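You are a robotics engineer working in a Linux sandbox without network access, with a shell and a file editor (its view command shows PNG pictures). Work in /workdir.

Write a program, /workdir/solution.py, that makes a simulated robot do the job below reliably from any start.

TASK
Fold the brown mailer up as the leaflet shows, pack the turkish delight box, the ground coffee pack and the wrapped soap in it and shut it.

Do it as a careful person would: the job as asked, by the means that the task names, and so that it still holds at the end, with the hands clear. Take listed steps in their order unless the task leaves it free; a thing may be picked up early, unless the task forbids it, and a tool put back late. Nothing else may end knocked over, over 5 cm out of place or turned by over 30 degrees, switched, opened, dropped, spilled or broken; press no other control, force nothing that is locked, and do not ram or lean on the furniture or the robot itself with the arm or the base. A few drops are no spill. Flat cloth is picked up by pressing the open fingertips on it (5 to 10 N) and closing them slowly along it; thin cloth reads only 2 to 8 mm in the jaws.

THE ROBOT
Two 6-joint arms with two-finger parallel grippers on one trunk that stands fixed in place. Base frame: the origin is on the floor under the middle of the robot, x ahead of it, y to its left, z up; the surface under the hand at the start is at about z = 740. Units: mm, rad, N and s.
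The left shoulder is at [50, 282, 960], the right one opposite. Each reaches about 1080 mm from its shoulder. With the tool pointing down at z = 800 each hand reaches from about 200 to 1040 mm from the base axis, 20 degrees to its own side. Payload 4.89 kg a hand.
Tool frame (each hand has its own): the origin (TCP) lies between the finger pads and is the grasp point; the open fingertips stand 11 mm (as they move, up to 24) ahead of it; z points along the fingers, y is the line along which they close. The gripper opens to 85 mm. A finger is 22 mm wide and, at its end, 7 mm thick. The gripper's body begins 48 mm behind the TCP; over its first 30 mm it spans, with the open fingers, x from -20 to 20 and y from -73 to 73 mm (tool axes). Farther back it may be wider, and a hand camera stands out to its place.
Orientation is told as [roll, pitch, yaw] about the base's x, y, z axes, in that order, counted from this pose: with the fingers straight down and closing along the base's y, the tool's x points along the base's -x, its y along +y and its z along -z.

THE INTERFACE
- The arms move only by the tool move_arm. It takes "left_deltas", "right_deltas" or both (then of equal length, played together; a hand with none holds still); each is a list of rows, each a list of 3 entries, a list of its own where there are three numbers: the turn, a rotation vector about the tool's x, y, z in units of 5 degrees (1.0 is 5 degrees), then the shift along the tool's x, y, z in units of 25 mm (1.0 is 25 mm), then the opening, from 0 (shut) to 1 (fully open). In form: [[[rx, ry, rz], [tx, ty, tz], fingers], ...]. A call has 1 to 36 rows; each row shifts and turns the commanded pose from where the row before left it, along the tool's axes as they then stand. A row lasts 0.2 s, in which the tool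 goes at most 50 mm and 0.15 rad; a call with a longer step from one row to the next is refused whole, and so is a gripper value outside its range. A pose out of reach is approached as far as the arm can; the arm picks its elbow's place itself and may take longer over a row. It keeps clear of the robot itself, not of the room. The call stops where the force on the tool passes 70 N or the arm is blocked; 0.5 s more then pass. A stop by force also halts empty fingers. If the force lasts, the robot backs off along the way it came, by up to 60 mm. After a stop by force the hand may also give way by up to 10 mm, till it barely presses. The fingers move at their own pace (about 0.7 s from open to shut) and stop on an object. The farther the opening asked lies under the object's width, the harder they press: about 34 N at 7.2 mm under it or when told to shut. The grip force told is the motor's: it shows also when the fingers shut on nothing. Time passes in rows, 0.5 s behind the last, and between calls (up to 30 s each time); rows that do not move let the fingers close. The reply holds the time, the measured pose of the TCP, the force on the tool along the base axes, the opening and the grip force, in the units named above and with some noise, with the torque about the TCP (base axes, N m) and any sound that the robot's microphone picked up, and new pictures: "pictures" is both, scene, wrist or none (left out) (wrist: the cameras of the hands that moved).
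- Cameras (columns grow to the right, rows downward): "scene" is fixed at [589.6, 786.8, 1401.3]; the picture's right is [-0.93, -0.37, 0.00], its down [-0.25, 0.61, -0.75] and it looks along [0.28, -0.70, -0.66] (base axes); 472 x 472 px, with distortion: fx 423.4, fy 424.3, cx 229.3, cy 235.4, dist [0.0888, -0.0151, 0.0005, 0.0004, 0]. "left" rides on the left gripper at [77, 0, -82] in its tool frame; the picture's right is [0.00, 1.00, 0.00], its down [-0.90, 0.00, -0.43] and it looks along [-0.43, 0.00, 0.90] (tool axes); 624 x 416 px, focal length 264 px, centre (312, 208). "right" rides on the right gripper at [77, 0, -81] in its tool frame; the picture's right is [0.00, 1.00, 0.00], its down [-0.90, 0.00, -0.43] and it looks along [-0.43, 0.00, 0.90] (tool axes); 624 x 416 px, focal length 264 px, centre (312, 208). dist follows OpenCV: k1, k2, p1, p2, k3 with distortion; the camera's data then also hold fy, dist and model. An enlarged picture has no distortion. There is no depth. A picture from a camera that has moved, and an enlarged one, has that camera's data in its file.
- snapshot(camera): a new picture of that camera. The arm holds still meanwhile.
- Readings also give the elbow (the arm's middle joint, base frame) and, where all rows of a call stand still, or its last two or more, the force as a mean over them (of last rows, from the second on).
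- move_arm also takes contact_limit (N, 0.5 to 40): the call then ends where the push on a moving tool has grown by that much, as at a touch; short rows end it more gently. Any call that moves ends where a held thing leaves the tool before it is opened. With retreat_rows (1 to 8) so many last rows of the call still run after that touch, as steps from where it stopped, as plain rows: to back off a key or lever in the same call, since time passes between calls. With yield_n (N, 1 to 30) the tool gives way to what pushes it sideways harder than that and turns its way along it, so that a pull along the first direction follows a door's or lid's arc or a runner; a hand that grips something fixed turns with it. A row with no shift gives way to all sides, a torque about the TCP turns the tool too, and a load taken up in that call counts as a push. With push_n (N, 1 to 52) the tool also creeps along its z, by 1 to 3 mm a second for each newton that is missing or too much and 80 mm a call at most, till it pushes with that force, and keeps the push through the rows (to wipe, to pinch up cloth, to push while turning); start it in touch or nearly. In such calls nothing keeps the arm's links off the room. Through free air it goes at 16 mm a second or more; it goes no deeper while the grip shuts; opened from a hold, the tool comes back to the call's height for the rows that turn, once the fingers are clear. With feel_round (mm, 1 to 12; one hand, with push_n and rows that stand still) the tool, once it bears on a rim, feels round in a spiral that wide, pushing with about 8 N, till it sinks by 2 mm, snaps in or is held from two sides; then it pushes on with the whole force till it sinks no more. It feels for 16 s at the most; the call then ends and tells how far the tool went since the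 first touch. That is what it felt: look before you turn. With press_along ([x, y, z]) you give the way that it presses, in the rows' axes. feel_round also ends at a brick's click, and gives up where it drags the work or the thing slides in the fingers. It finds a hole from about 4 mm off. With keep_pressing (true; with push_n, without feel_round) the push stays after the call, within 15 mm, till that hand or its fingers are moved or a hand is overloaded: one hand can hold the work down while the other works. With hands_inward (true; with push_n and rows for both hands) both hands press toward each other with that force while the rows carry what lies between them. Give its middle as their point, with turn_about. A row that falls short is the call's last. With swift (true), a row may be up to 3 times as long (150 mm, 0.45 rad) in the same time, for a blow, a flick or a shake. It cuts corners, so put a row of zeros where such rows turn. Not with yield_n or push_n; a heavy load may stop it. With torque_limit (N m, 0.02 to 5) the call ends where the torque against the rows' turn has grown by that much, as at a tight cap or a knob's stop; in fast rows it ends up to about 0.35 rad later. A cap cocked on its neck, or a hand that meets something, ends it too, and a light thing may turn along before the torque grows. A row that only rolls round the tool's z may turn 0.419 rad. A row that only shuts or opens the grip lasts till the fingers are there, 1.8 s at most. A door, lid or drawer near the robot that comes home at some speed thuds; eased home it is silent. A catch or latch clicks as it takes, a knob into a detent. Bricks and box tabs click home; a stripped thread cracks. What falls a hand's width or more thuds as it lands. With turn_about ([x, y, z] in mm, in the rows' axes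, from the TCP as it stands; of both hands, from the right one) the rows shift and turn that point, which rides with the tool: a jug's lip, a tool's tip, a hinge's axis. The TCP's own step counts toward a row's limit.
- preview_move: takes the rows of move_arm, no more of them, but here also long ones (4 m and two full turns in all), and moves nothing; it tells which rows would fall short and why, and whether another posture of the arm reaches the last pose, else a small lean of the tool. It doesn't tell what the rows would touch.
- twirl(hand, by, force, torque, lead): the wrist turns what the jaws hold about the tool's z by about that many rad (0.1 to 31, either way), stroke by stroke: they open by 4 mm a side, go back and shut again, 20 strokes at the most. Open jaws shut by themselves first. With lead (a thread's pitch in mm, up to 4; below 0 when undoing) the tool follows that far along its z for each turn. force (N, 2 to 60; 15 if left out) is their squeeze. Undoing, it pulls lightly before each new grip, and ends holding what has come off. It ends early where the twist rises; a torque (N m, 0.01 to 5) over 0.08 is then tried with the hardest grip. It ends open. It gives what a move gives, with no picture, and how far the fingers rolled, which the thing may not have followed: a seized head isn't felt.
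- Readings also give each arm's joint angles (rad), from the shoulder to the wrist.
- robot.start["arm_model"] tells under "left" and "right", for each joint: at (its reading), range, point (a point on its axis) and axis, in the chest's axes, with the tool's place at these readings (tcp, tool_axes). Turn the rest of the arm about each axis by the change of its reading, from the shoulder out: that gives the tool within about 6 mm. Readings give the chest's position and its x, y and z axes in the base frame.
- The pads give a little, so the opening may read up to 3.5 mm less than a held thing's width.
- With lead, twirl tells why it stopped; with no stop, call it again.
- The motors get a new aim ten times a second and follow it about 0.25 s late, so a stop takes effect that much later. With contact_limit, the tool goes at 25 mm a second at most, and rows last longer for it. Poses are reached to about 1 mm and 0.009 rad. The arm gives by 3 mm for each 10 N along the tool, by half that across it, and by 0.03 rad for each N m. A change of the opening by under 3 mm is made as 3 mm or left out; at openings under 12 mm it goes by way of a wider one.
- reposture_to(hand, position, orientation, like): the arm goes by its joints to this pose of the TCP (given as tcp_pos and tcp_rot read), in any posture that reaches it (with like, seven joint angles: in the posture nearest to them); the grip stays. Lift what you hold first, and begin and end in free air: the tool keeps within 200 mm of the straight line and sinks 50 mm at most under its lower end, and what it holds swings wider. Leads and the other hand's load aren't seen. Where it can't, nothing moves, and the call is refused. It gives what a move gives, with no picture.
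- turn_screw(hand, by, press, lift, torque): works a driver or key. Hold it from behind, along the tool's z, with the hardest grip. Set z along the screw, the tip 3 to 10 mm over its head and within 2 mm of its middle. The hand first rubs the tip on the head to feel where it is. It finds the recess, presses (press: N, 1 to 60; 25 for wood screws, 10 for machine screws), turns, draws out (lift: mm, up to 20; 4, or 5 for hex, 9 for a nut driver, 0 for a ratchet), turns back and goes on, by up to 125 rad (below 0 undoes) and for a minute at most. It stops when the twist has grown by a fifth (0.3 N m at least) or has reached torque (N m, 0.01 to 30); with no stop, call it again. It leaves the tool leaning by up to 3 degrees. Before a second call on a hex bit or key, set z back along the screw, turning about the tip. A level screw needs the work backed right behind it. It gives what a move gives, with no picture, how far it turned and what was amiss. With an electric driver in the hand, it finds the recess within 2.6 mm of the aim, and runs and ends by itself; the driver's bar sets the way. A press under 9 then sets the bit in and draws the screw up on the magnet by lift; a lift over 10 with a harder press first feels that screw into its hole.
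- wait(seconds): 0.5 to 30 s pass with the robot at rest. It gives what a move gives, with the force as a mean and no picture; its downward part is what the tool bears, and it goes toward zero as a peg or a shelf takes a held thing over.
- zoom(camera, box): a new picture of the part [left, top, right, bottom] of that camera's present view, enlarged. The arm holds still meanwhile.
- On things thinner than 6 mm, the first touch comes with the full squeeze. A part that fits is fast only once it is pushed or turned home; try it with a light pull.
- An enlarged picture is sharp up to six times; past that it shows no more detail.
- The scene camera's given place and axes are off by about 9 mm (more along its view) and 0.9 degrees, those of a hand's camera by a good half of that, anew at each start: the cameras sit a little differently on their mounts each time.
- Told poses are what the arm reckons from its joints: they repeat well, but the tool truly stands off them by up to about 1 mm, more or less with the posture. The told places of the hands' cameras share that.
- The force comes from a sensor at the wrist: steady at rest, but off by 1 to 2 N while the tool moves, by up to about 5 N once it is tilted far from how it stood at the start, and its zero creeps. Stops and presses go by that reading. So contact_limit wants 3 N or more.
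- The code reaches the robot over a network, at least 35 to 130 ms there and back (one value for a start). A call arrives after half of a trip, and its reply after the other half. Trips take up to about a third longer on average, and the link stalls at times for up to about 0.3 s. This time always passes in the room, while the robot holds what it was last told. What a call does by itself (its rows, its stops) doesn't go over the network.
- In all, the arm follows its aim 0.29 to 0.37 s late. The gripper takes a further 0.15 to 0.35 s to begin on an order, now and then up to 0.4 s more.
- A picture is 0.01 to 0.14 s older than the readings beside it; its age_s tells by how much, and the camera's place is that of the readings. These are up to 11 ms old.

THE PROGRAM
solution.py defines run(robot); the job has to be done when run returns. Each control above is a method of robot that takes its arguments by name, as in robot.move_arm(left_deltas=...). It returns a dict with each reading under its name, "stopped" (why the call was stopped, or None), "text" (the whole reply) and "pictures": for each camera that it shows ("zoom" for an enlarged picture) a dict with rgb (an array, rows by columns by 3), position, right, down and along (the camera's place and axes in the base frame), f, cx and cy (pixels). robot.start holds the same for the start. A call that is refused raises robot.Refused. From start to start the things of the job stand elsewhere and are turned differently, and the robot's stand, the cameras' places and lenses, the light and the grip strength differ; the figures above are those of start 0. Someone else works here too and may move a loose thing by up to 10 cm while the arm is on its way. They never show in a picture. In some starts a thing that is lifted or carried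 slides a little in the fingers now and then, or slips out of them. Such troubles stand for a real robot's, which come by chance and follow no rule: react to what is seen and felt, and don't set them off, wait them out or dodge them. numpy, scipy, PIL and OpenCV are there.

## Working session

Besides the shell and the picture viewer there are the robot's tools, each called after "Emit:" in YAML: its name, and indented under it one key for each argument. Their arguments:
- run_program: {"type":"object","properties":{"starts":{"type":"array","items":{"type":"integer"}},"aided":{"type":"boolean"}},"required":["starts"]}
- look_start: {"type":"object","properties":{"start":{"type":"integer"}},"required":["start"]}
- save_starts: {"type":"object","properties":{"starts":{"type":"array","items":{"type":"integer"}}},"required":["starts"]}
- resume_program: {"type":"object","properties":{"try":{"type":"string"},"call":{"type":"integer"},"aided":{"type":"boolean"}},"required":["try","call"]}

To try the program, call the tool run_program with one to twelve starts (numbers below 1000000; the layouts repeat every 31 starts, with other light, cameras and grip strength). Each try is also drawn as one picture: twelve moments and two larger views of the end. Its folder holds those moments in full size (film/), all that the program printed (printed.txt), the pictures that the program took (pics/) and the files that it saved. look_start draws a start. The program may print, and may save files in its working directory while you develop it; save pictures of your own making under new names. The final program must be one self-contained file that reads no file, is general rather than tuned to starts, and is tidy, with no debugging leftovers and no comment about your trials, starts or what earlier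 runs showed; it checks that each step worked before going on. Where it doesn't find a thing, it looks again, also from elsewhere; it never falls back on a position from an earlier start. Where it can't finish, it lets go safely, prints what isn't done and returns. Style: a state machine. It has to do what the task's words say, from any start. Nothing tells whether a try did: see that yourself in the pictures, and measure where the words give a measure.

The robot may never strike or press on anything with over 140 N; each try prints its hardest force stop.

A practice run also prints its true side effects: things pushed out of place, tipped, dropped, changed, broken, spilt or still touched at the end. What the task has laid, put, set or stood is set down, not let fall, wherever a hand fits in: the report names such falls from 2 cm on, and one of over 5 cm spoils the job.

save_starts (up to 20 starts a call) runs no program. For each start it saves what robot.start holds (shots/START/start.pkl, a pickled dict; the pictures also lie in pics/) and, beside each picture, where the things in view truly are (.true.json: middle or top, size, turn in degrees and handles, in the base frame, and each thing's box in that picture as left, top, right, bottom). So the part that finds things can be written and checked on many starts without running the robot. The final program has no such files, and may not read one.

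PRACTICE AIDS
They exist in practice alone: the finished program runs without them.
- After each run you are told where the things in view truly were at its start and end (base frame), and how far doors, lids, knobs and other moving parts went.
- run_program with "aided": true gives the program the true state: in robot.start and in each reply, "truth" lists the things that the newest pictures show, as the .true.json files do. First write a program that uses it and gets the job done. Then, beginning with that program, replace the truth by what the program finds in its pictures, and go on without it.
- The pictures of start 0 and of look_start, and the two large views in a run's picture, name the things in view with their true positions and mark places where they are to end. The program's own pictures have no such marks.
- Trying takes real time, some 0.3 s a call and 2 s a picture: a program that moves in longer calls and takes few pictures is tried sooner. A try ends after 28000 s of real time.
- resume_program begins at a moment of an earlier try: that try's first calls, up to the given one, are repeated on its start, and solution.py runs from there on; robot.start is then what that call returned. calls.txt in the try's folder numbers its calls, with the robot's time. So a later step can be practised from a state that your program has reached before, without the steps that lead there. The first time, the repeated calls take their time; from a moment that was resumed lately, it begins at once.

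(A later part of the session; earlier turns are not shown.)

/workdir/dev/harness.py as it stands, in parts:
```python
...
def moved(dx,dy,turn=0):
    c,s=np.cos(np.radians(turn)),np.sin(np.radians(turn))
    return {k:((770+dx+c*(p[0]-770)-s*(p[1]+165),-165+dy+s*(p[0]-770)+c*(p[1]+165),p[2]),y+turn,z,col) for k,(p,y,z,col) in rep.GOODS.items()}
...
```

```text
truly, parts that move: brown mailer left front ear turns from 90 (shut) to 0 (open) degrees: -0 at the start, -75.9 to 160.1 on the way, 89.5 at the end; brown mailer left outer wall turns from 90 (shut) to 0 (open) degrees: 0 at the start, -0.7 to 90.3 on the way, 89.6 at the end; brown mailer left wall top turns from 90 (shut) to 0 (open) degrees: 0 at the start, -0.8 to 99.3 on the way, 93.4 at the end; brown mailer left inner wall turns from 90 (shut) to 0 (open) degrees: 0 at the start, 0 to 110 on the way, 86 at the end; brown mailer front wall turns from 90 (shut) to 0 (open) degrees: 0 at the start, -0.2 to 162.2 on the way, 89.1 at the end; brown mailer left back ear turns from 90 (shut) to 0 (open) degrees: 0 at the start, -75.7 to 159 on the way, 89.6 at the end; brown mailer back wall turns from 90 (shut) to 0 (open) degrees: -0 at the start, -0 to 162 on the way, 91.2 at the end; brown mailer right front ear turns from 90 (shut) to 0 (open) degrees: -0 at the start, -75.9 to 163 on the way, 89.5 at the end
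The mailer is folded, packed and shut.

start 69: the program ran to its end; ended at 497 s after 233 calls; force stops 0; side effects: none; picture: runs/039_start69/film.png
truly, at the start (base frame, mm): brown mailer middle [746.0, 204.0, 741.0], turned -58.0 degrees; turkish delight box middle [714.0, -243.0, 755.0], turned 9.0 degrees; brown mailer inside top [749.0, 206.0, 743.0], turned -58.0 degrees; ground coffee pack middle [797.0, -163.0, 754.0], turned 9.0 degrees; wrapped soap middle [689.0, -120.0, 754.0], turned 9.0 degrees; brown mailer left outer wall middle [677.0, 314.0, 741.0], turned to 0.0 degrees (shut 90.0, open 0.0); brown mailer left wall top middle [658.0, 344.0, 741.0], turned to 0.0 degrees (shut 90.0, open 0.0); brown mailer left inner wall middle [640.0, 373.0, 741.0], turned to 0.0 degrees (shut 90.0, open 0.0); brown mailer left front ear middle [603.0, 259.0, 741.0], turned to -0.0 degrees (shut 90.0, open 0.0); brown mailer left back ear middle [758.0, 356.0, 741.0], turned to 0.0 degrees (shut 90.0, open 0.0); cream goods tray middle [748.0, -176.0, 747.0], turned 9.0 degrees; brown mailer front wall middle [667.0, 155.0, 741.0], turned to 0.0 degrees (shut 90.0, open 0.0); brown mailer back wall middle [825.0, 254.0, 741.0], turned to -0.0 degrees (shut 90.0, open 0.0); brown mailer left lid wing middle [844.0, 396.0, 741.0], turned to 0.0 degrees (shut 90.0, open 0.0); brown mailer lid middle [902.0, 302.0, 741.0], turned to -0.0 degrees (shut 90.0, open 0.0); brown mailer right outer wall middle [815.0, 94.0, 741.0], turned to 0.0 degrees (shut 90.0, open 0.0)
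truly, at the end (base frame, mm): brown mailer right wall top middle [689.0, 56.0, 804.0], turned to 92.6 degrees (shut 90.0, open 0.0); brown mailer left wall top middle [692.0, 246.0, 804.0], turned to 92.5 degrees (shut 90.0, open 0.0); brown mailer right outer wall middle [689.0, 53.0, 773.0], turned to 89.6 degrees (shut 90.0, open 0.0); brown mailer left outer wall middle [692.0, 250.0, 773.0], turned to 89.6 degrees (shut 90.0, open 0.0); brown mailer right lid wing middle [689.0, 64.0, 779.0], turned to 89.0 degrees (shut 90.0, open 0.0); brown mailer left lid wing middle [692.0, 239.0, 779.0], turned to 89.0 degrees (shut 90.0, open 0.0); brown mailer right inner wall middle [689.0, 60.0, 773.0], turned to 86.8 degrees (shut 90.0, open 0.0); brown mailer left inner wall middle [692.0, 243.0, 773.0], turned to 86.8 degrees (shut 90.0, open 0.0); brown mailer lid middle [691.0, 151.0, 802.0], turned to 90.9 degrees (shut 90.0, open 0.0); cream goods tray middle [748.0, -176.0, 747.0], turned 9.0 degrees; brown mailer front wall middle [629.0, 152.0, 773.0], turned to 89.2 degrees (shut 90.0, open 0.0); brown mailer tuck flap middle [632.0, 152.0, 772.0], turned to 88.7 degrees (shut 90.0, open 0.0); brown mailer back wall middle [751.0, 150.0, 773.0], turned to 91.2 degrees (shut 90.0, open 0.0)
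truly, parts that move: brown mailer left outer wall turns from 90 (shut) to 0 (open) degrees: 0 at the start, -0.4 to 90.4 on the way, 89.6 at the end; brown mailer left wall top turns from 90 (shut) to 0 (open) degrees: 0 at the start, -0.8 to 96.5 on the way, 92.5 at the end; brown mailer left inner wall turns from 90 (shut) to 0 (open) degrees: 0 at the start, 0 to 109.8 on the way, 86.8 at the end; brown mailer left front ear turns from 90 (shut) to 0 (open) degrees: -0 at the start, -75.8 to 160.7 on the way, 89.5 at the end; brown mailer left back ear turns from 90 (shut) to 0 (open) degrees: 0 at the start, -76.4 to 156.5 on the way, 89.6 at the end; brown mailer front wall turns from 90 (shut) to 0 (open) degrees: 0 at the start, -0.3 to 162.1 on the way, 89.2 at the end; brown mailer back wall turns from 90 (shut) to 0 (open) degrees: -0 at the start, -0 to 162.2 on the way, 91.2 at the end; brown mailer left lid wing turns from 90 (shut) to 0 (open) degrees: 0 at the start, 0 to 95.7 on the way, 89 at the end
The mailer is folded, packed and shut.

start 70: the program ran to its end; ended at 515 s after 249 calls; force stops 0; side effects: none; picture: runs/039_start70/film.png
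truly, at the start (base frame, mm): brown mailer middle [780.0, 209.0, 741.0], turned -68.0 degrees; turkish delight box middle [710.0, -120.0, 755.0], turned -90.0 degrees; brown mailer inside top [784.0, 211.0, 743.0], turned -68.0 degrees; ground coffee pack middle [775.0, -215.0, 754.0], turned -90.0 degrees; wrapped soap middle [835.0, -115.0, 754.0], turned -90.0 degrees; cream goods tray middle [770.0, -165.0, 747.0], turned -90.0 degrees; brown mailer left front ear middle [649.0, 288.0, 741.0], turned to -0.0 degrees (shut 90.0, open 0.0); brown mailer left wall top middle [718.0, 362.0, 741.0], turned to 0.0 degrees (shut 90.0, open 0.0); brown mailer left inner wall middle [706.0, 394.0, 741.0], turned to 0.0 degrees (shut 90.0, open 0.0); brown mailer left outer wall middle [731.0, 330.0, 741.0], turned to 0.0 degrees (shut 90.0, open 0.0); brown mailer front wall middle [694.0, 175.0, 741.0], turned to 0.0 degrees (shut 90.0, open 0.0); brown mailer right front ear middle [740.0, 61.0, 741.0], turned to -0.0 degrees (shut 90.0, open 0.0); brown mailer right inner wall middle [854.0, 24.0, 741.0], turned to 0.0 degrees (shut 90.0, open 0.0); brown mailer left back ear middle [819.0, 357.0, 741.0], turned to 0.0 degrees (shut 90.0, open 0.0); brown mailer right wall top middle [841.0, 56.0, 741.0], turned to 0.0 degrees (shut 90.0, open 0.0); brown mailer right outer wall middle [828.0, 88.0, 741.0], turned to 0.0 degrees (shut 90.0, open 0.0)
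truly, at the end (base frame, mm): brown mailer right wall top middle [689.0, 55.0, 804.0], turned to 92.9 degrees (shut 90.0, open 0.0); brown mailer left wall top middle [688.0, 245.0, 804.0], turned to 93.2 degrees (shut 90.0, open 0.0); brown mailer right outer wall middle [689.0, 51.0, 773.0], turned to 89.6 degrees (shut 90.0, open 0.0); brown mailer right lid wing middle [689.0, 62.0, 779.0], turned to 89.0 degrees (shut 90.0, open 0.0); brown mailer left outer wall middle [688.0, 248.0, 773.0], turned to 89.6 degrees (shut 90.0, open 0.0); brown mailer left lid wing middle [688.0, 237.0, 779.0], turned to 89.0 degrees (shut 90.0, open 0.0); brown mailer right inner wall middle [689.0, 59.0, 773.0], turned to 86.4 degrees (shut 90.0, open 0.0); brown mailer left inner wall middle [688.0, 241.0, 773.0], turned to 86.1 degrees (shut 90.0, open 0.0); brown mailer lid middle [689.0, 150.0, 803.0], turned to 90.6 degrees (shut 90.0, open 0.0); cream goods tray middle [770.0, -165.0, 747.0], turned -90.0 degrees; brown mailer tuck flap middle [629.0, 149.0, 773.0], turned to 89.0 degrees (shut 90.0, open 0.0); brown mailer front wall middle [626.0, 149.0, 773.0], turned to 89.2 degrees (shut 90.0, open 0.0); brown mailer back wall middle [749.0, 150.0, 773.0], turned to 91.2 degrees (shut 90.0, open 0.0)
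truly, parts that move: brown mailer left front ear turns from 90 (shut) to 0 (open) degrees: -0 at the start, -75.7 to 166.2 on the way, 89.5 at the end; brown mailer left wall top turns from 90 (shut) to 0 (open) degrees: 0 at the start, -0.8 to 99.4 on the way, 93.2 at the end; brown mailer left inner wall turns from 90 (shut) to 0 (open) degrees: 0 at the start, 0 to 110.5 on the way, 86.1 at the end; brown mailer left outer wall turns from 90 (shut) to 0 (open) degrees: 0 at the start, 0 to 90.4 on the way, 89.6 at the end; brown mailer front wall turns from 90 (shut) to 0 (open) degrees: 0 at the start, -0.2 to 162.1 on the way, 89.2 at the end; brown mailer right front ear turns from 90 (shut) to 0 (open) degrees: -0 at the start, -75.7 to 165.9 on the way, 89.5 at the end; brown mailer right inner wall turns from 90 (shut) to 0 (open) degrees: 0 at the start, 0 to 110.6 on the way, 86.4 at the end; brown mailer left back ear turns from 90 (shut) to 0 (open) degrees: 0 at the start, -77.8 to 156.6 on the way, 89.6 at the end
Trouble in packing the goods: the ground coffee pack slipped out of the right hand
The mailer is folded, packed and shut.

start 71: the program ran to its end; ended at 542 s after 247 calls; force stops 0; side effects: none; picture: runs/039_start71/film.png
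truly, at the start (base frame, mm): brown mailer middle [764.0, 306.0, 741.0], turned -75.0 degrees; turkish delight box middle [758.0, -104.0, 755.0], turned -98.0 degrees; brown mailer inside top [768.0, 307.0, 743.0], turned -75.0 degrees; ground coffee pack middle [810.0, -207.0, 754.0], turned -98.0 degrees; wrapped soap middle [883.0, -115.0, 754.0], turned -98.0 degrees; cream goods tray middle [812.0, -156.0, 747.0], turned -98.0 degrees; brown mailer front wall middle [675.0, 283.0, 741.0], turned to 0.0 degrees (shut 90.0, open 0.0); brown mailer right front ear middle [707.0, 165.0, 741.0], turned to -0.0 degrees (shut 90.0, open 0.0); brown mailer left front ear middle [645.0, 401.0, 741.0], turned to -0.0 degrees (shut 90.0, open 0.0); brown mailer right outer wall middle [798.0, 181.0, 741.0], turned to 0.0 degrees (shut 90.0, open 0.0); brown mailer left outer wall middle [731.0, 432.0, 741.0], turned to 0.0 degrees (shut 90.0, open 0.0)
truly, at the end (base frame, mm): brown mailer right wall top middle [694.0, 71.0, 804.0], turned to 92.4 degrees (shut 90.0, open 0.0); brown mailer left wall top middle [690.0, 262.0, 804.0], turned to 92.8 degrees (shut 90.0, open 0.0); brown mailer right outer wall middle [694.0, 68.0, 773.0], turned to 89.6 degrees (shut 90.0, open 0.0); brown mailer left outer wall middle [689.0, 265.0, 773.0], turned to 89.6 degrees (shut 90.0, open 0.0); brown mailer right lid wing middle [693.0, 79.0, 781.0], turned to 89.0 degrees (shut 90.0, open 0.0); brown mailer left lid wing middle [689.0, 254.0, 781.0], turned to 89.0 degrees (shut 90.0, open 0.0); brown mailer right inner wall middle [693.0, 75.0, 773.0], turned to 86.9 degrees (shut 90.0, open 0.0); brown mailer left inner wall middle [690.0, 258.0, 773.0], turned to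 86.5 degrees (shut 90.0, open 0.0); brown mailer lid middle [692.0, 166.0, 804.0], turned to 89.2 degrees (shut 90.0, open 0.0); brown mailer tuck flap middle [633.0, 165.0, 776.0], turned to 90.4 degrees (shut 90.0, open 0.0); brown mailer front wall middle [630.0, 165.0, 773.0], turned to 89.1 degrees (shut 90.0, open 0.0); cream goods tray middle [812.0, -156.0, 747.0], turned -98.0 degrees; brown mailer back wall middle [752.0, 168.0, 773.0], turned to 91.2 degrees (shut 90.0, open 0.0)
truly, parts that move: brown mailer front wall turns from 90 (shut) to 0 (open) degrees: 0 at the start, -1.6 to 161.4 on the way, 89.1 at the end; brown mailer right front ear turns from 90 (shut) to 0 (open) degrees: -0 at the start, -72.6 to 162.9 on the way, 89.5 at the end; brown mailer left front ear turns from 90 (shut) to 0 (open) degrees: -0 at the start, -72.6 to 162.9 on the way, 89.5 at the end; brown mailer right outer wall turns from 90 (shut) to 0 (open) degrees: 0 at the start, 0 to 90.4 on the way, 89.6 at the end; brown mailer left outer wall turns from 90 (shut) to 0 (open) degrees: 0 at the start, -0.8 to 90.4 on the way, 89.6 at the end; brown mailer right wall top turns from 90 (shut) to 0 (open) degrees: 0 at the start, 0 to 98.5 on the way, 92.4 at the end; brown mailer left wall top turns from 90 (shut) to 0 (open) degrees: 0 at the start, -0.7 to 99.3 on the way, 92.8 at the end; brown mailer back wall turns from 90 (shut) to 0 (open) degrees: -0 at the start, -0.2 to 162.1 on the way, 91.2 at the end
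Trouble in packing the goods: the ground coffee pack does not lie between the fingers
The mailer is folded, packed and shut.

start 72: the program ran to its end; ended at 497 s after 229 calls; force stops 0; side effects: none; picture: runs/039_start72/film.png
truly, at the start (base frame, mm): brown mailer middle [760.0, 156.0, 741.0], turned -61.0 degrees; turkish delight box middle [730.0, -278.0, 755.0], turned -7.0 degrees; brown mailer inside top [764.0, 158.0, 743.0], turned -61.0 degrees; ground coffee pack middle [832.0, -225.0, 754.0], turned -7.0 degrees; wrapped soap middle [740.0, -154.0, 754.0], turned -7.0 degrees; cream goods tray middle [782.0, -224.0, 747.0], turned -7.0 degrees; brown mailer left front ear middle [621.0, 218.0, 741.0], turned to -0.0 degrees (shut 90.0, open 0.0); brown mailer front wall middle [680.0, 110.0, 741.0], turned to 0.0 degrees (shut 90.0, open 0.0); brown mailer left outer wall middle [697.0, 269.0, 741.0], turned to 0.0 degrees (shut 90.0, open 0.0); brown mailer left wall top middle [680.0, 300.0, 741.0], turned to 0.0 degrees (shut 90.0, open 0.0); brown mailer left inner wall middle [663.0, 330.0, 741.0], turned to 0.0 degrees (shut 90.0, open 0.0); brown mailer right front ear middle [740.0, 4.0, 741.0], turned to -0.0 degrees (shut 90.0, open 0.0); brown mailer left back ear middle [781.0, 307.0, 741.0], turned to 0.0 degrees (shut 90.0, open 0.0); brown mailer right inner wall middle [858.0, -18.0, 741.0], turned to 0.0 degrees (shut 90.0, open 0.0); brown mailer back wall middle [842.0, 201.0, 741.0], turned to -0.0 degrees (shut 90.0, open 0.0); brown mailer right outer wall middle [824.0, 42.0, 741.0], turned to 0.0 degrees (shut 90.0, open 0.0)
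truly, at the end (base frame, mm): brown mailer middle [691.0, 151.0, 741.0], turned -90.0 degrees; brown mailer right wall top middle [691.0, 56.0, 804.0], turned to 92.7 degrees (shut 90.0, open 0.0); brown mailer left wall top middle [691.0, 246.0, 804.0], turned to 93.3 degrees (shut 90.0, open 0.0); brown mailer right outer wall middle [691.0, 53.0, 773.0], turned to 89.6 degrees (shut 90.0, open 0.0); brown mailer left outer wall middle [691.0, 250.0, 773.0], turned to 89.6 degrees (shut 90.0, open 0.0); brown mailer right lid wing middle [691.0, 64.0, 779.0], turned to 89.0 degrees (shut 90.0, open 0.0); brown mailer left lid wing middle [691.0, 239.0, 779.0], turned to 89.0 degrees (shut 90.0, open 0.0); brown mailer right inner wall middle [691.0, 60.0, 773.0], turned to 86.7 degrees (shut 90.0, open 0.0); brown mailer left inner wall middle [691.0, 243.0, 773.0], turned to 86.0 degrees (shut 90.0, open 0.0); brown mailer lid middle [691.0, 151.0, 802.0], turned to 91.0 degrees (shut 90.0, open 0.0); brown mailer front wall middle [629.0, 151.0, 773.0], turned to 89.2 degrees (shut 90.0, open 0.0); brown mailer tuck flap middle [632.0, 151.0, 772.0], turned to 88.6 degrees (shut 90.0, open 0.0); brown mailer back wall middle [752.0, 151.0, 773.0], turned to 91.2 degrees (shut 90.0, open 0.0); cream goods tray middle [782.0, -224.0, 747.0], turned -7.0 degrees
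truly, parts that move: brown mailer left front ear turns from 90 (shut) to 0 (open) degrees: -0 at the start, -74.7 to 164.3 on the way, 89.5 at the end; brown mailer front wall turns from 90 (shut) to 0 (open) degrees: 0 at the start, -0.5 to 161.9 on the way, 89.2 at the end; brown mailer left outer wall turns from 90 (shut) to 0 (open) degrees: 0 at the start, 0 to 90.3 on the way, 89.6 at the end; brown mailer left wall top turns from 90 (shut) to 0 (open) degrees: 0 at the start, -0.7 to 99.3 on the way, 93.3 at the end; brown mailer left inner wall turns from 90 (shut) to 0 (open) degrees: 0 at the start, 0 to 107.1 on the way, 86 at the end; brown mailer right front ear turns from 90 (shut) to 0 (open) degrees: -0 at the start, -74.7 to 165.9 on the way, 89.5 at the end; brown mailer left back ear turns from 90 (shut) to 0 (open) degrees: 0 at the start, -75.3 to 156.7 on the way, 89.6 at the end; brown mailer right inner wall turns from 90 (shut) to 0 (open) degrees: 0 at the start, 0 to 110.6 on the way, 86.7 at the end
The mailer is folded, packed and shut.

start 73: the program ran to its end; ended at 500 s after 231 calls; force stops 0; side effects: none; picture: runs/039_start73/film.png
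truly, at the start (base frame, mm): brown mailer middle [735.0, 217.0, 741.0], turned -97.0 degrees; turkish delight box middle [710.0, -170.0, 755.0], turned -90.0 degrees; brown mailer inside top [739.0, 216.0, 743.0], turned -97.0 degrees; ground coffee pack middle [775.0, -265.0, 754.0], turned -90.0 degrees; wrapped soap middle [835.0, -165.0, 754.0], turned -90.0 degrees; brown mailer front wall middle [643.0, 228.0, 741.0], turned to 0.0 degrees (shut 90.0, open 0.0); brown mailer left front ear middle [659.0, 349.0, 741.0], turned to -0.0 degrees (shut 90.0, open 0.0); brown mailer left outer wall middle [751.0, 346.0, 741.0], turned to 0.0 degrees (shut 90.0, open 0.0); cream goods tray middle [770.0, -215.0, 747.0], turned -90.0 degrees; brown mailer left wall top middle [755.0, 380.0, 741.0], turned to 0.0 degrees (shut 90.0, open 0.0); brown mailer left inner wall middle [759.0, 414.0, 741.0], turned to 0.0 degrees (shut 90.0, open 0.0); brown mailer back wall middle [828.0, 205.0, 741.0], turned to -0.0 degrees (shut 90.0, open 0.0); brown mailer left back ear middle [841.0, 327.0, 741.0], turned to 0.0 degrees (shut 90.0, open 0.0); brown mailer right front ear middle [629.0, 107.0, 741.0], turned to -0.0 degrees (shut 90.0, open 0.0); brown mailer right outer wall middle [719.0, 88.0, 741.0], turned to 0.0 degrees (shut 90.0, open 0.0); brown mailer right wall top middle [715.0, 53.0, 741.0], turned to 0.0 degrees (shut 90.0, open 0.0)
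truly, at the end (base frame, mm): brown mailer right wall top middle [690.0, 58.0, 804.0], turned to 92.1 degrees (shut 90.0, open 0.0); brown mailer left wall top middle [694.0, 249.0, 804.0], turned to 93.3 degrees (shut 90.0, open 0.0); brown mailer right outer wall middle [690.0, 55.0, 773.0], turned to 89.6 degrees (shut 90.0, open 0.0); brown mailer right lid wing middle [690.0, 66.0, 780.0], turned to 89.0 degrees (shut 90.0, open 0.0); brown mailer left outer wall middle [694.0, 252.0, 773.0], turned to 89.6 degrees (shut 90.0, open 0.0); brown mailer left lid wing middle [694.0, 241.0, 780.0], turned to 89.0 degrees (shut 90.0, open 0.0); brown mailer right inner wall middle [690.0, 62.0, 773.0], turned to 87.3 degrees (shut 90.0, open 0.0); brown mailer left inner wall middle [694.0, 245.0, 773.0], turned to 86.0 degrees (shut 90.0, open 0.0); brown mailer lid middle [692.0, 154.0, 803.0], turned to 90.2 degrees (shut 90.0, open 0.0); brown mailer tuck flap middle [633.0, 155.0, 773.0], turned to 89.4 degrees (shut 90.0, open 0.0); brown mailer front wall middle [630.0, 155.0, 773.0], turned to 89.1 degrees (shut 90.0, open 0.0); brown mailer back wall middle [753.0, 152.0, 773.0], turned to 91.2 degrees (shut 90.0, open 0.0); cream goods tray middle [770.0, -215.0, 747.0], turned -90.0 degrees
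truly, parts that move: brown mailer front wall turns from 90 (shut) to 0 (open) degrees: 0 at the start, -0.6 to 162.1 on the way, 89.1 at the end; brown mailer left front ear turns from 90 (shut) to 0 (open) degrees: -0 at the start, -75.3 to 164.9 on the way, 89.5 at the end; brown mailer left outer wall turns from 90 (shut) to 0 (open) degrees: 0 at the start, -0.5 to 90 on the way, 89.6 at the end; brown mailer left wall top turns from 90 (shut) to 0 (open) degrees: 0 at the start, -0.7 to 98.9 on the way, 93.3 at the end; brown mailer left inner wall turns from 90 (shut) to 0 (open) degrees: 0 at the start, 0 to 110.2 on the way, 86 at the end; brown mailer back wall turns from 90 (shut) to 0 (open) degrees: -0 at the start, -0 to 162.3 on the way, 91.2 at the end; brown mailer left back ear turns from 90 (shut) to 0 (open) degrees: 0 at the start, -77 to 156 on the way, 89.6 at the end; brown mailer right front ear turns from 90 (shut) to 0 (open) degrees: -0 at the start, -75.3 to 164.6 on the way, 89.5 at the end
The mailer is folded, packed and shut.

start 95: the program ran to its end; ended at 504 s after 229 calls; force stops 0; side effects: none; picture: runs/039_start95/film.png
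truly, at the start (base frame, mm): brown mailer middle [784.0, 305.0, 741.0], turned -75.0 degrees; turkish delight box middle [808.0, -17.0, 755.0], turned -92.0 degrees; brown mailer inside top [788.0, 306.0, 743.0], turned -75.0 degrees; ground coffee pack middle [869.0, -115.0, 754.0], turned -92.0 degrees; wrapped soap middle [933.0, -18.0, 754.0], turned -93.0 degrees; brown mailer front wall middle [694.0, 281.0, 741.0], turned to 0.0 degrees (shut 90.0, open 0.0); brown mailer left front ear middle [664.0, 400.0, 741.0], turned to -0.0 degrees (shut 90.0, open 0.0); brown mailer left outer wall middle [751.0, 430.0, 741.0], turned to 0.0 degrees (shut 90.0, open 0.0); brown mailer right front ear middle [726.0, 163.0, 741.0], turned to -0.0 degrees (shut 90.0, open 0.0); brown mailer left wall top middle [743.0, 464.0, 741.0], turned to 0.0 degrees (shut 90.0, open 0.0); brown mailer left inner wall middle [734.0, 497.0, 741.0], turned to 0.0 degrees (shut 90.0, open 0.0); brown mailer right outer wall middle [816.0, 179.0, 741.0], turned to 0.0 degrees (shut 90.0, open 0.0); cream goods tray middle [866.0, -65.0, 747.0], turned -92.0 degrees; brown mailer back wall middle [874.0, 328.0, 741.0], turned to -0.0 degrees (shut 90.0, open 0.0); brown mailer left back ear middle [842.0, 446.0, 741.0], turned to 0.0 degrees (shut 90.0, open 0.0); brown mailer right wall top middle [825.0, 145.0, 741.0], turned to 0.0 degrees (shut 90.0, open 0.0)
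truly, at the end (base frame, mm): brown mailer right wall top middle [737.0, 126.0, 804.0], turned to 92.3 degrees (shut 90.0, open 0.0); brown mailer left wall top middle [742.0, 317.0, 804.0], turned to 93.1 degrees (shut 90.0, open 0.0); brown mailer right outer wall middle [737.0, 123.0, 773.0], turned to 89.6 degrees (shut 90.0, open 0.0); brown mailer left outer wall middle [742.0, 320.0, 773.0], turned to 89.6 degrees (shut 90.0, open 0.0); brown mailer right lid wing middle [737.0, 134.0, 780.0], turned to 89.0 degrees (shut 90.0, open 0.0); brown mailer left lid wing middle [741.0, 309.0, 780.0], turned to 89.0 degrees (shut 90.0, open 0.0); brown mailer right inner wall middle [737.0, 130.0, 773.0], turned to 87.1 degrees (shut 90.0, open 0.0); brown mailer left inner wall middle [742.0, 313.0, 773.0], turned to 86.2 degrees (shut 90.0, open 0.0); brown mailer lid middle [740.0, 221.0, 803.0], turned to 90.0 degrees (shut 90.0, open 0.0); brown mailer tuck flap middle [680.0, 223.0, 774.0], turned to 89.7 degrees (shut 90.0, open 0.0); brown mailer front wall middle [677.0, 223.0, 773.0], turned to 89.1 degrees (shut 90.0, open 0.0); cream goods tray middle [866.0, -65.0, 747.0], turned -92.0 degrees; brown mailer back wall middle [800.0, 220.0, 773.0], turned to 91.2 degrees (shut 90.0, open 0.0)
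truly, parts that move: brown mailer front wall turns from 90 (shut) to 0 (open) degrees: 0 at the start, -1.5 to 161.7 on the way, 89.1 at the end; brown mailer left front ear turns from 90 (shut) to 0 (open) degrees: -0 at the start, -74.1 to 163.1 on the way, 89.5 at the end; brown mailer left outer wall turns from 90 (shut) to 0 (open) degrees: 0 at the start, -0.6 to 90.4 on the way, 89.6 at the end; brown mailer right front ear turns from 90 (shut) to 0 (open) degrees: -0 at the start, -74.1 to 162.6 on the way, 89.5 at the end; brown mailer left wall top turns from 90 (shut) to 0 (open) degrees: 0 at the start, -0.8 to 99 on the way, 93.1 at the end; brown mailer left inner wall turns from 90 (shut) to 0 (open) degrees: 0 at the start, 0 to 108.2 on the way, 86.2 at the end; brown mailer right outer wall turns from 90 (shut) to 0 (open) degrees: 0 at the start, 0 to 90.4 on the way, 89.6 at the end; brown mailer back wall turns from 90 (shut) to 0 (open) degrees: -0 at the start, -0.2 to 162 on the way, 91.2 at the end
The mailer is folded, packed and shut.

start 96: the program ran to its end; ended at 562 s after 268 calls; force stops 0; side effects: none; picture: runs/039_start96/film.png
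truly, at the start (base frame, mm): brown mailer middle [801.0, 315.0, 741.0], turned -97.0 degrees; turkish delight box middle [810.0, -20.0, 755.0], turned -90.0 degrees; brown mailer inside top [805.0, 314.0, 743.0], turned -97.0 degrees; ground coffee pack middle [875.0, -115.0, 754.0], turned -90.0 degrees; wrapped soap middle [935.0, -15.0, 754.0], turned -90.0 degrees; brown mailer front wall middle [709.0, 326.0, 741.0], turned to 0.0 degrees (shut 90.0, open 0.0); brown mailer right front ear middle [695.0, 205.0, 741.0], turned to -0.0 degrees (shut 90.0, open 0.0); brown mailer left front ear middle [726.0, 448.0, 741.0], turned to -0.0 degrees (shut 90.0, open 0.0); brown mailer right outer wall middle [785.0, 186.0, 741.0], turned to 0.0 degrees (shut 90.0, open 0.0); brown mailer right wall top middle [781.0, 151.0, 741.0], turned to 0.0 degrees (shut 90.0, open 0.0); brown mailer left outer wall middle [818.0, 444.0, 741.0], turned to 0.0 degrees (shut 90.0, open 0.0); brown mailer right inner wall middle [776.0, 117.0, 741.0], turned to 0.0 degrees (shut 90.0, open 0.0); brown mailer left wall top middle [822.0, 478.0, 741.0], turned to 0.0 degrees (shut 90.0, open 0.0); cream goods tray middle [870.0, -65.0, 747.0], turned -90.0 degrees; brown mailer left inner wall middle [826.0, 512.0, 741.0], turned to 0.0 degrees (shut 90.0, open 0.0); brown mailer back wall middle [894.0, 303.0, 741.0], turned to -0.0 degrees (shut 90.0, open 0.0)
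truly, at the end (base frame, mm): brown mailer right wall top middle [739.0, 125.0, 804.0], turned to 92.3 degrees (shut 90.0, open 0.0); brown mailer left wall top middle [748.0, 315.0, 804.0], turned to 93.3 degrees (shut 90.0, open 0.0); brown mailer right outer wall middle [739.0, 122.0, 773.0], turned to 89.6 degrees (shut 90.0, open 0.0); brown mailer left outer wall middle [749.0, 318.0, 773.0], turned to 89.6 degrees (shut 90.0, open 0.0); brown mailer right lid wing middle [740.0, 133.0, 779.0], turned to 89.0 degrees (shut 90.0, open 0.0); brown mailer left lid wing middle [748.0, 307.0, 779.0], turned to 89.0 degrees (shut 90.0, open 0.0); brown mailer right inner wall middle [740.0, 129.0, 773.0], turned to 87.0 degrees (shut 90.0, open 0.0); brown mailer left inner wall middle [748.0, 311.0, 773.0], turned to 86.0 degrees (shut 90.0, open 0.0); brown mailer lid middle [744.0, 220.0, 802.0], turned to 91.0 degrees (shut 90.0, open 0.0); brown mailer front wall middle [682.0, 223.0, 773.0], turned to 89.2 degrees (shut 90.0, open 0.0); brown mailer tuck flap middle [685.0, 223.0, 772.0], turned to 88.6 degrees (shut 90.0, open 0.0); cream goods tray middle [870.0, -65.0, 747.0], turned -90.0 degrees; brown mailer back wall middle [805.0, 217.0, 773.0], turned to 91.2 degrees (shut 90.0, open 0.0)
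truly, parts that move: brown mailer front wall turns from 90 (shut) to 0 (open) degrees: 0 at the start, -0.5 to 161 on the way, 89.2 at the end; brown mailer right front ear turns from 90 (shut) to 0 (open) degrees: -0 at the start, -70.8 to 164 on the way, 89.5 at the end; brown mailer left front ear turns from 90 (shut) to 0 (open) degrees: -0 at the start, -70.8 to 163.1 on the way, 89.5 at the end; brown mailer right outer wall turns from 90 (shut) to 0 (open) degrees: 0 at the start, 0 to 90.4 on the way, 89.6 at the end; brown mailer right wall top turns from 90 (shut) to 0 (open) degrees: 0 at the start, -0.1 to 99.1 on the way, 92.3 at the end; brown mailer left outer wall turns from 90 (shut) to 0 (open) degrees: 0 at the start, -0.8 to 90.4 on the way, 89.6 at the end; brown mailer right inner wall turns from 90 (shut) to 0 (open) degrees: 0 at the start, -0.1 to 110.8 on the way, 87 at the end; brown mailer left wall top turns from 90 (shut) to 0 (open) degrees: 0 at the start, -0.7 to 99.3 on the way, 93.3 at the end
Trouble in packing the goods: the right hand missed the turkish delight box
The mailer is folded, packed and shut.
```

```bash
cd /workdir; cat > dev/ends.py <<'E'
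import cv2,glob,sys,numpy as np
ims=[]
for run in sorted(glob.glob(f'/workdir/runs/{sys.argv[1]}_start*'),key=lambda r:int(r.split('start')[1])):
    R=sorted(glob.glob(run+'/pics/*right.png')); L=sorted(glob.glob(run+'/pics/*left.png'))
    a=cv2.imread(R[-2])[50:270,200:470]; b=cv2.imread(L[-1])[50:270,150:420]
    a=np.clip((a/255.)**0.7*255,0,255).astype(np.uint8)
    im=np.hstack([a,b]); cv2.putText(im,run.split('start')[1],(4,20),0,0.7,(0,255,255),2); ims.append(cv2.resize(im,None,fx=0.8,fy=0.8,interpolation=cv2.INTER_AREA))
ims+=[ims[0]*0]*(-len(ims)%3)
cv2.imwrite('/workdir/m.png',np.vstack([np.hstack(ims[i:i+3]) for i in range(0,len(ims),3)]))
E
python3 dev/ends.py 039; ls runs/039_start96/pics/*right.png | xargs -n1 basename | tr '\n' ' '; echo;  ls runs/039_start71/pics/*right.png | xargs -n1 basename | tr '\n' ' '
```

```text
000_right.png 015_right.png 017_right.png 020_right.png 085_right.png 115_right.png 127_right.png 148_right.png 177_right.png 179_right.png 182_right.png 188_right.png 190_right.png 192_right.png 194_right.png 197_right.png 204_right.png 206_right.png 209_right.png 218_right.png 220_right.png 223_right.png 234_right.png 238_right.png 241_right.png 244_right.png 254_right.png 258_right.png 260_right.png 263_right.png 274_right.png 277_right.png 
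000_right.png 015_right.png 017_right.png 020_right.png 091_right.png 121_right.png 133_right.png 154_right.png 182_right.png 184_right.png 188_right.png 199_right.png 202_right.png 204_right.png 207_right.png 211_right.png 214_right.png 216_right.png 218_right.png 221_right.png 232_right.png 236_right.png 238_right.png 241_right.png 252_right.png 255_right.png 
```

View /workdir/m.png

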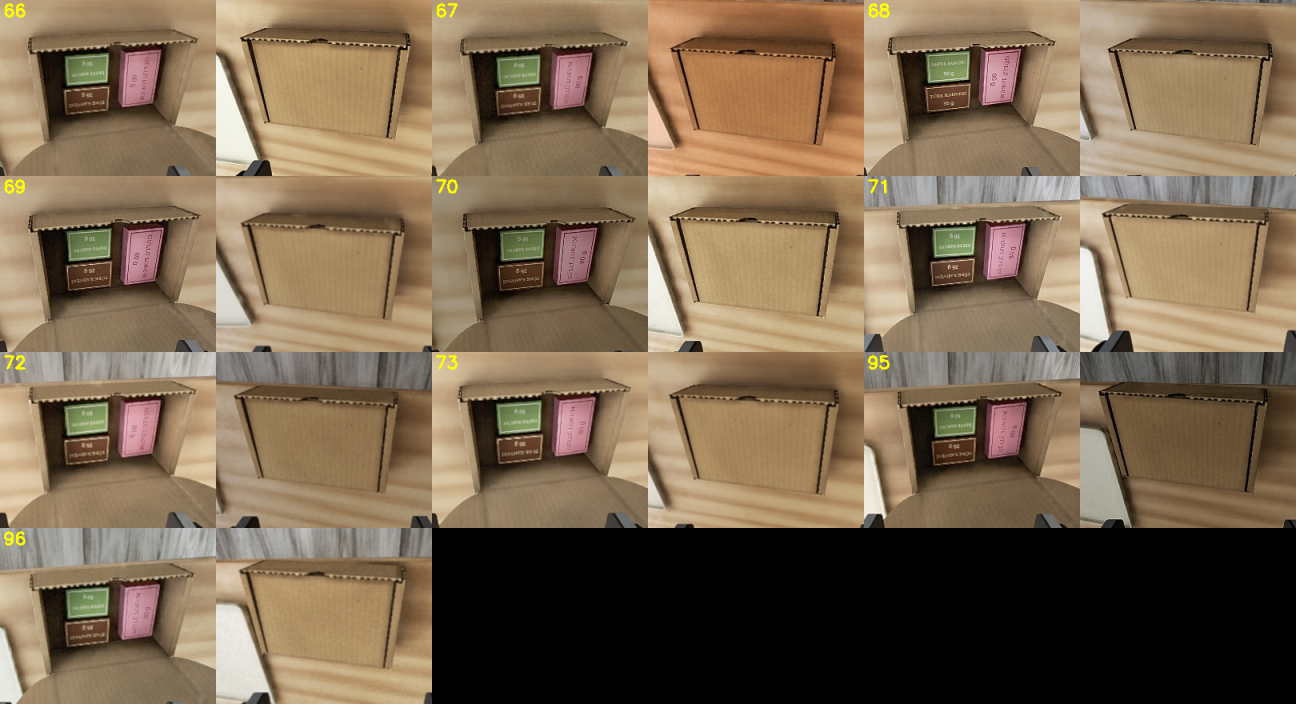

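```bash
cd /workdir; python3 - <<'E'
import cv2,numpy as np
ims=[]
for s,ns in ((71,(202,204,207,216)),(96,(177,179,182,192,194,197,204,209))):
    for n in ns:
        im=cv2.resize(cv2.imread(f'runs/039_start{s}/pics/{n}_right.png'),None,fx=.52,fy=.52,interpolation=cv2.INTER_AREA); cv2.putText(im,f'{s}:{n}',(4,18),0,0.6,(0,255,255),2); ims.append(im)
cv2.imwrite('m.png',np.vstack([np.hstack(ims[i:i+4]) for i in range(0,len(ims),4)]))
E
```

```text
(no output)
```

View /workdir/m.png

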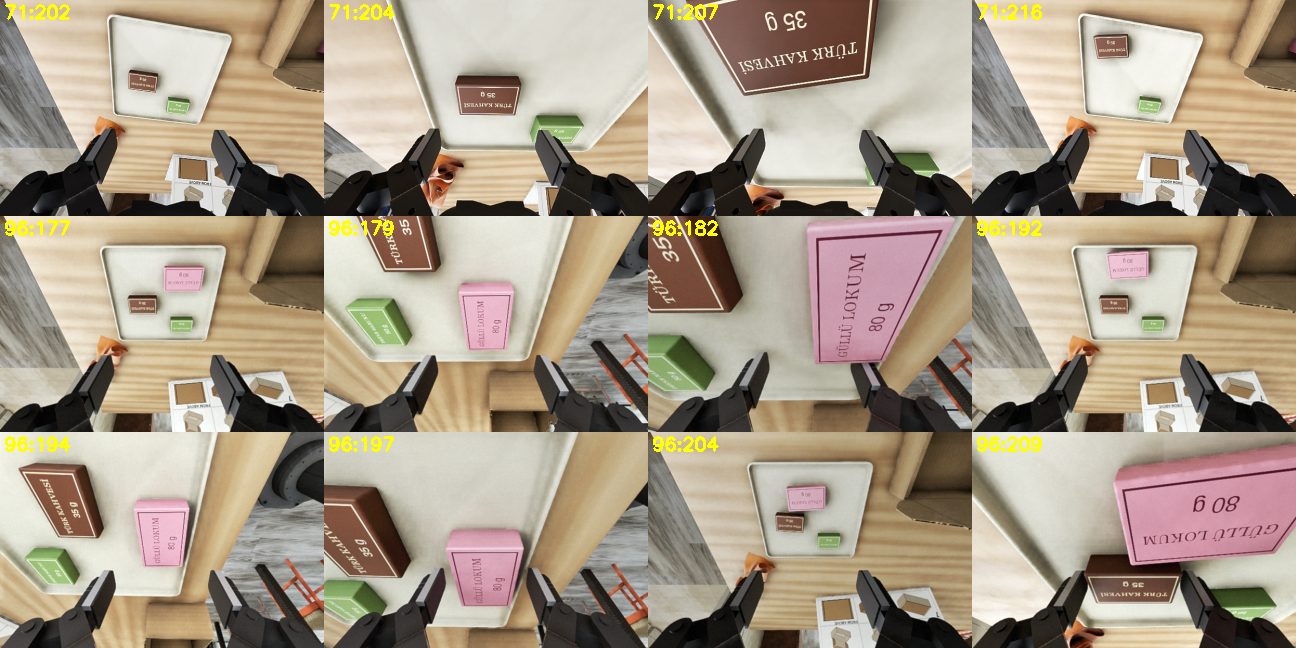

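```bash
cd /workdir
cmp solution.py dev/clean_v2.py && echo same
```

```text
same
```

Emit:
run_program:
  starts: [74,75,76,77,78,79,80,81,82,83,84,85]

```text
start 74: the program ran to its end; ended at 529 s after 245 calls; force stops 0; side effects: none; picture: runs/040_start74/film.png
truly, at the start (base frame, mm): brown mailer middle [792.0, 238.0, 741.0], turned -90.0 degrees; turkish delight box middle [710.0, -120.0, 755.0], turned -90.0 degrees; brown mailer inside top [796.0, 238.0, 743.0], turned -90.0 degrees; ground coffee pack middle [775.0, -215.0, 754.0], turned -90.0 degrees; wrapped soap middle [835.0, -115.0, 754.0], turned -90.0 degrees; brown mailer front wall middle [699.0, 238.0, 741.0], turned to 0.0 degrees (shut 90.0, open 0.0); brown mailer left front ear middle [701.0, 361.0, 741.0], turned to -0.0 degrees (shut 90.0, open 0.0); brown mailer right front ear middle [700.0, 116.0, 741.0], turned to -0.0 degrees (shut 90.0, open 0.0); brown mailer left outer wall middle [793.0, 368.0, 741.0], turned to 0.0 degrees (shut 90.0, open 0.0); brown mailer left wall top middle [793.0, 403.0, 741.0], turned to 0.0 degrees (shut 90.0, open 0.0); brown mailer right outer wall middle [791.0, 108.0, 741.0], turned to 0.0 degrees (shut 90.0, open 0.0); brown mailer left inner wall middle [793.0, 437.0, 741.0], turned to 0.0 degrees (shut 90.0, open 0.0); brown mailer right wall top middle [791.0, 73.0, 741.0], turned to 0.0 degrees (shut 90.0, open 0.0); cream goods tray middle [770.0, -165.0, 747.0], turned -90.0 degrees; brown mailer back wall middle [885.0, 237.0, 741.0], turned to -0.0 degrees (shut 90.0, open 0.0); brown mailer right inner wall middle [791.0, 39.0, 741.0], turned to 0.0 degrees (shut 90.0, open 0.0)
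truly, at the end (base frame, mm): brown mailer right wall top middle [689.0, 58.0, 804.0], turned to 92.0 degrees (shut 90.0, open 0.0); brown mailer left wall top middle [692.0, 248.0, 804.0], turned to 93.2 degrees (shut 90.0, open 0.0); brown mailer right outer wall middle [689.0, 54.0, 773.0], turned to 89.6 degrees (shut 90.0, open 0.0); brown mailer left outer wall middle [692.0, 251.0, 773.0], turned to 89.6 degrees (shut 90.0, open 0.0); brown mailer right lid wing middle [689.0, 65.0, 779.0], turned to 89.0 degrees (shut 90.0, open 0.0); brown mailer left lid wing middle [692.0, 240.0, 779.0], turned to 89.0 degrees (shut 90.0, open 0.0); brown mailer right inner wall middle [689.0, 61.0, 773.0], turned to 87.3 degrees (shut 90.0, open 0.0); brown mailer left inner wall middle [692.0, 244.0, 773.0], turned to 86.1 degrees (shut 90.0, open 0.0); brown mailer lid middle [691.0, 153.0, 802.0], turned to 90.8 degrees (shut 90.0, open 0.0); cream goods tray middle [770.0, -165.0, 747.0], turned -90.0 degrees; brown mailer front wall middle [628.0, 154.0, 773.0], turned to 89.2 degrees (shut 90.0, open 0.0); brown mailer tuck flap middle [631.0, 154.0, 772.0], turned to 88.8 degrees (shut 90.0, open 0.0); brown mailer back wall middle [751.0, 152.0, 773.0], turned to 91.2 degrees (shut 90.0, open 0.0)
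truly, parts that move: brown mailer front wall turns from 90 (shut) to 0 (open) degrees: 0 at the start, -0.6 to 157.7 on the way, 89.2 at the end; brown mailer left front ear turns from 90 (shut) to 0 (open) degrees: -0 at the start, -59.6 to 162.3 on the way, 89.5 at the end; brown mailer right front ear turns from 90 (shut) to 0 (open) degrees: -0 at the start, -59.6 to 165.4 on the way, 89.5 at the end; brown mailer left outer wall turns from 90 (shut) to 0 (open) degrees: 0 at the start, 0 to 90.4 on the way, 89.6 at the end; brown mailer left wall top turns from 90 (shut) to 0 (open) degrees: 0 at the start, -0.7 to 99 on the way, 93.2 at the end; brown mailer right outer wall turns from 90 (shut) to 0 (open) degrees: 0 at the start, 0 to 90.4 on the way, 89.6 at the end; brown mailer left inner wall turns from 90 (shut) to 0 (open) degrees: 0 at the start, -0.1 to 110 on the way, 86.1 at the end; brown mailer right wall top turns from 90 (shut) to 0 (open) degrees: 0 at the start, 0 to 98.6 on the way, 92 at the end
Trouble in packing the goods: the ground coffee pack slipped out of the right hand
The mailer is folded, packed and shut.

start 75: the program ran to its end; ended at 544 s after 248 calls; force stops 0; side effects: none; picture: runs/040_start75/film.png
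truly, at the start (base frame, mm): brown mailer middle [710.0, 238.0, 741.0], turned -68.0 degrees; turkish delight box middle [710.0, -120.0, 755.0], turned -90.0 degrees; brown mailer inside top [713.0, 240.0, 743.0], turned -68.0 degrees; ground coffee pack middle [775.0, -215.0, 754.0], turned -90.0 degrees; wrapped soap middle [835.0, -115.0, 754.0], turned -90.0 degrees; brown mailer left outer wall middle [662.0, 359.0, 741.0], turned to 0.0 degrees (shut 90.0, open 0.0); brown mailer left wall top middle [649.0, 391.0, 741.0], turned to 0.0 degrees (shut 90.0, open 0.0); brown mailer left inner wall middle [637.0, 423.0, 741.0], turned to 0.0 degrees (shut 90.0, open 0.0); brown mailer left front ear middle [579.0, 318.0, 741.0], turned to -0.0 degrees (shut 90.0, open 0.0); brown mailer left back ear middle [750.0, 386.0, 741.0], turned to 0.0 degrees (shut 90.0, open 0.0); brown mailer front wall middle [623.0, 204.0, 741.0], turned to 0.0 degrees (shut 90.0, open 0.0); cream goods tray middle [770.0, -165.0, 747.0], turned -90.0 degrees; brown mailer back wall middle [796.0, 272.0, 741.0], turned to -0.0 degrees (shut 90.0, open 0.0); brown mailer left lid wing middle [842.0, 409.0, 741.0], turned to 0.0 degrees (shut 90.0, open 0.0); brown mailer lid middle [881.0, 306.0, 741.0], turned to -0.0 degrees (shut 90.0, open 0.0); brown mailer right front ear middle [669.0, 91.0, 741.0], turned to -0.0 degrees (shut 90.0, open 0.0)
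truly, at the end (base frame, mm): brown mailer right wall top middle [692.0, 56.0, 804.0], turned to 92.3 degrees (shut 90.0, open 0.0); brown mailer left wall top middle [686.0, 246.0, 804.0], turned to 93.2 degrees (shut 90.0, open 0.0); brown mailer right outer wall middle [693.0, 53.0, 773.0], turned to 89.6 degrees (shut 90.0, open 0.0); brown mailer left outer wall middle [686.0, 250.0, 773.0], turned to 89.6 degrees (shut 90.0, open 0.0); brown mailer right lid wing middle [692.0, 64.0, 779.0], turned to 89.0 degrees (shut 90.0, open 0.0); brown mailer left lid wing middle [686.0, 239.0, 779.0], turned to 89.0 degrees (shut 90.0, open 0.0); brown mailer right inner wall middle [692.0, 60.0, 773.0], turned to 87.1 degrees (shut 90.0, open 0.0); brown mailer left inner wall middle [686.0, 243.0, 773.0], turned to 86.1 degrees (shut 90.0, open 0.0); brown mailer lid middle [689.0, 151.0, 803.0], turned to 90.7 degrees (shut 90.0, open 0.0); cream goods tray middle [770.0, -165.0, 747.0], turned -90.0 degrees; brown mailer front wall middle [627.0, 149.0, 773.0], turned to 89.1 degrees (shut 90.0, open 0.0); brown mailer tuck flap middle [630.0, 149.0, 772.0], turned to 89.0 degrees (shut 90.0, open 0.0); brown mailer back wall middle [750.0, 153.0, 773.0], turned to 91.2 degrees (shut 90.0, open 0.0)
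truly, parts that move: brown mailer left outer wall turns from 90 (shut) to 0 (open) degrees: 0 at the start, 0 to 90.4 on the way, 89.6 at the end; brown mailer left wall top turns from 90 (shut) to 0 (open) degrees: 0 at the start, -0.8 to 99.5 on the way, 93.2 at the end; brown mailer left inner wall turns from 90 (shut) to 0 (open) degrees: 0 at the start, 0 to 109.8 on the way, 86.1 at the end; brown mailer left front ear turns from 90 (shut) to 0 (open) degrees: -0 at the start, -75.1 to 165.4 on the way, 89.5 at the end; brown mailer left back ear turns from 90 (shut) to 0 (open) degrees: 0 at the start, -77.2 to 157.4 on the way, 89.6 at the end; brown mailer front wall turns from 90 (shut) to 0 (open) degrees: 0 at the start, -0.5 to 162 on the way, 89.1 at the end; brown mailer back wall turns from 90 (shut) to 0 (open) degrees: -0 at the start, -0 to 162.3 on the way, 91.2 at the end; brown mailer left lid wing turns from 90 (shut) to 0 (open) degrees: 0 at the start, -2.4 to 95.9 on the way, 89 at the end
Trouble in rolling the side walls over the ears: the front wall has slid in the fingers
The mailer is folded, packed and shut.

start 76: the program ran to its end; ended at 520 s after 236 calls; force stops 0; side effects: none; picture: runs/040_start76/film.png
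truly, at the start (base frame, mm): brown mailer middle [770.0, 300.0, 741.0], turned -91.0 degrees; turkish delight box middle [710.0, -120.0, 755.0], turned -90.0 degrees; brown mailer inside top [774.0, 300.0, 743.0], turned -91.0 degrees; ground coffee pack middle [775.0, -215.0, 754.0], turned -90.0 degrees; wrapped soap middle [835.0, -115.0, 754.0], turned -90.0 degrees; brown mailer left front ear middle [681.0, 425.0, 741.0], turned to -0.0 degrees (shut 90.0, open 0.0); brown mailer front wall middle [677.0, 303.0, 741.0], turned to 0.0 degrees (shut 90.0, open 0.0); brown mailer left outer wall middle [773.0, 430.0, 741.0], turned to 0.0 degrees (shut 90.0, open 0.0); brown mailer left wall top middle [774.0, 465.0, 741.0], turned to 0.0 degrees (shut 90.0, open 0.0); brown mailer left inner wall middle [775.0, 499.0, 741.0], turned to 0.0 degrees (shut 90.0, open 0.0); cream goods tray middle [770.0, -165.0, 747.0], turned -90.0 degrees; brown mailer left back ear middle [865.0, 420.0, 741.0], turned to 0.0 degrees (shut 90.0, open 0.0); brown mailer right front ear middle [676.0, 180.0, 741.0], turned to -0.0 degrees (shut 90.0, open 0.0); brown mailer back wall middle [863.0, 298.0, 741.0], turned to -0.0 degrees (shut 90.0, open 0.0); brown mailer right outer wall middle [767.0, 170.0, 741.0], turned to 0.0 degrees (shut 90.0, open 0.0); brown mailer right wall top middle [766.0, 135.0, 741.0], turned to 0.0 degrees (shut 90.0, open 0.0)
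truly, at the end (base frame, mm): brown mailer right wall top middle [691.0, 56.0, 804.0], turned to 92.4 degrees (shut 90.0, open 0.0); brown mailer left wall top middle [687.0, 246.0, 804.0], turned to 93.8 degrees (shut 90.0, open 0.0); brown mailer right outer wall middle [692.0, 52.0, 773.0], turned to 89.6 degrees (shut 90.0, open 0.0); brown mailer right lid wing middle [691.0, 63.0, 779.0], turned to 89.0 degrees (shut 90.0, open 0.0); brown mailer left outer wall middle [687.0, 249.0, 773.0], turned to 89.6 degrees (shut 90.0, open 0.0); brown mailer right inner wall middle [691.0, 59.0, 773.0], turned to 86.9 degrees (shut 90.0, open 0.0); brown mailer left lid wing middle [687.0, 238.0, 779.0], turned to 89.0 degrees (shut 90.0, open 0.0); brown mailer left inner wall middle [687.0, 242.0, 773.0], turned to 85.5 degrees (shut 90.0, open 0.0); brown mailer lid middle [689.0, 151.0, 803.0], turned to 90.6 degrees (shut 90.0, open 0.0); cream goods tray middle [770.0, -165.0, 747.0], turned -90.0 degrees; brown mailer front wall middle [627.0, 149.0, 773.0], turned to 89.1 degrees (shut 90.0, open 0.0); brown mailer tuck flap middle [630.0, 149.0, 773.0], turned to 89.0 degrees (shut 90.0, open 0.0); brown mailer back wall middle [750.0, 152.0, 773.0], turned to 91.2 degrees (shut 90.0, open 0.0)
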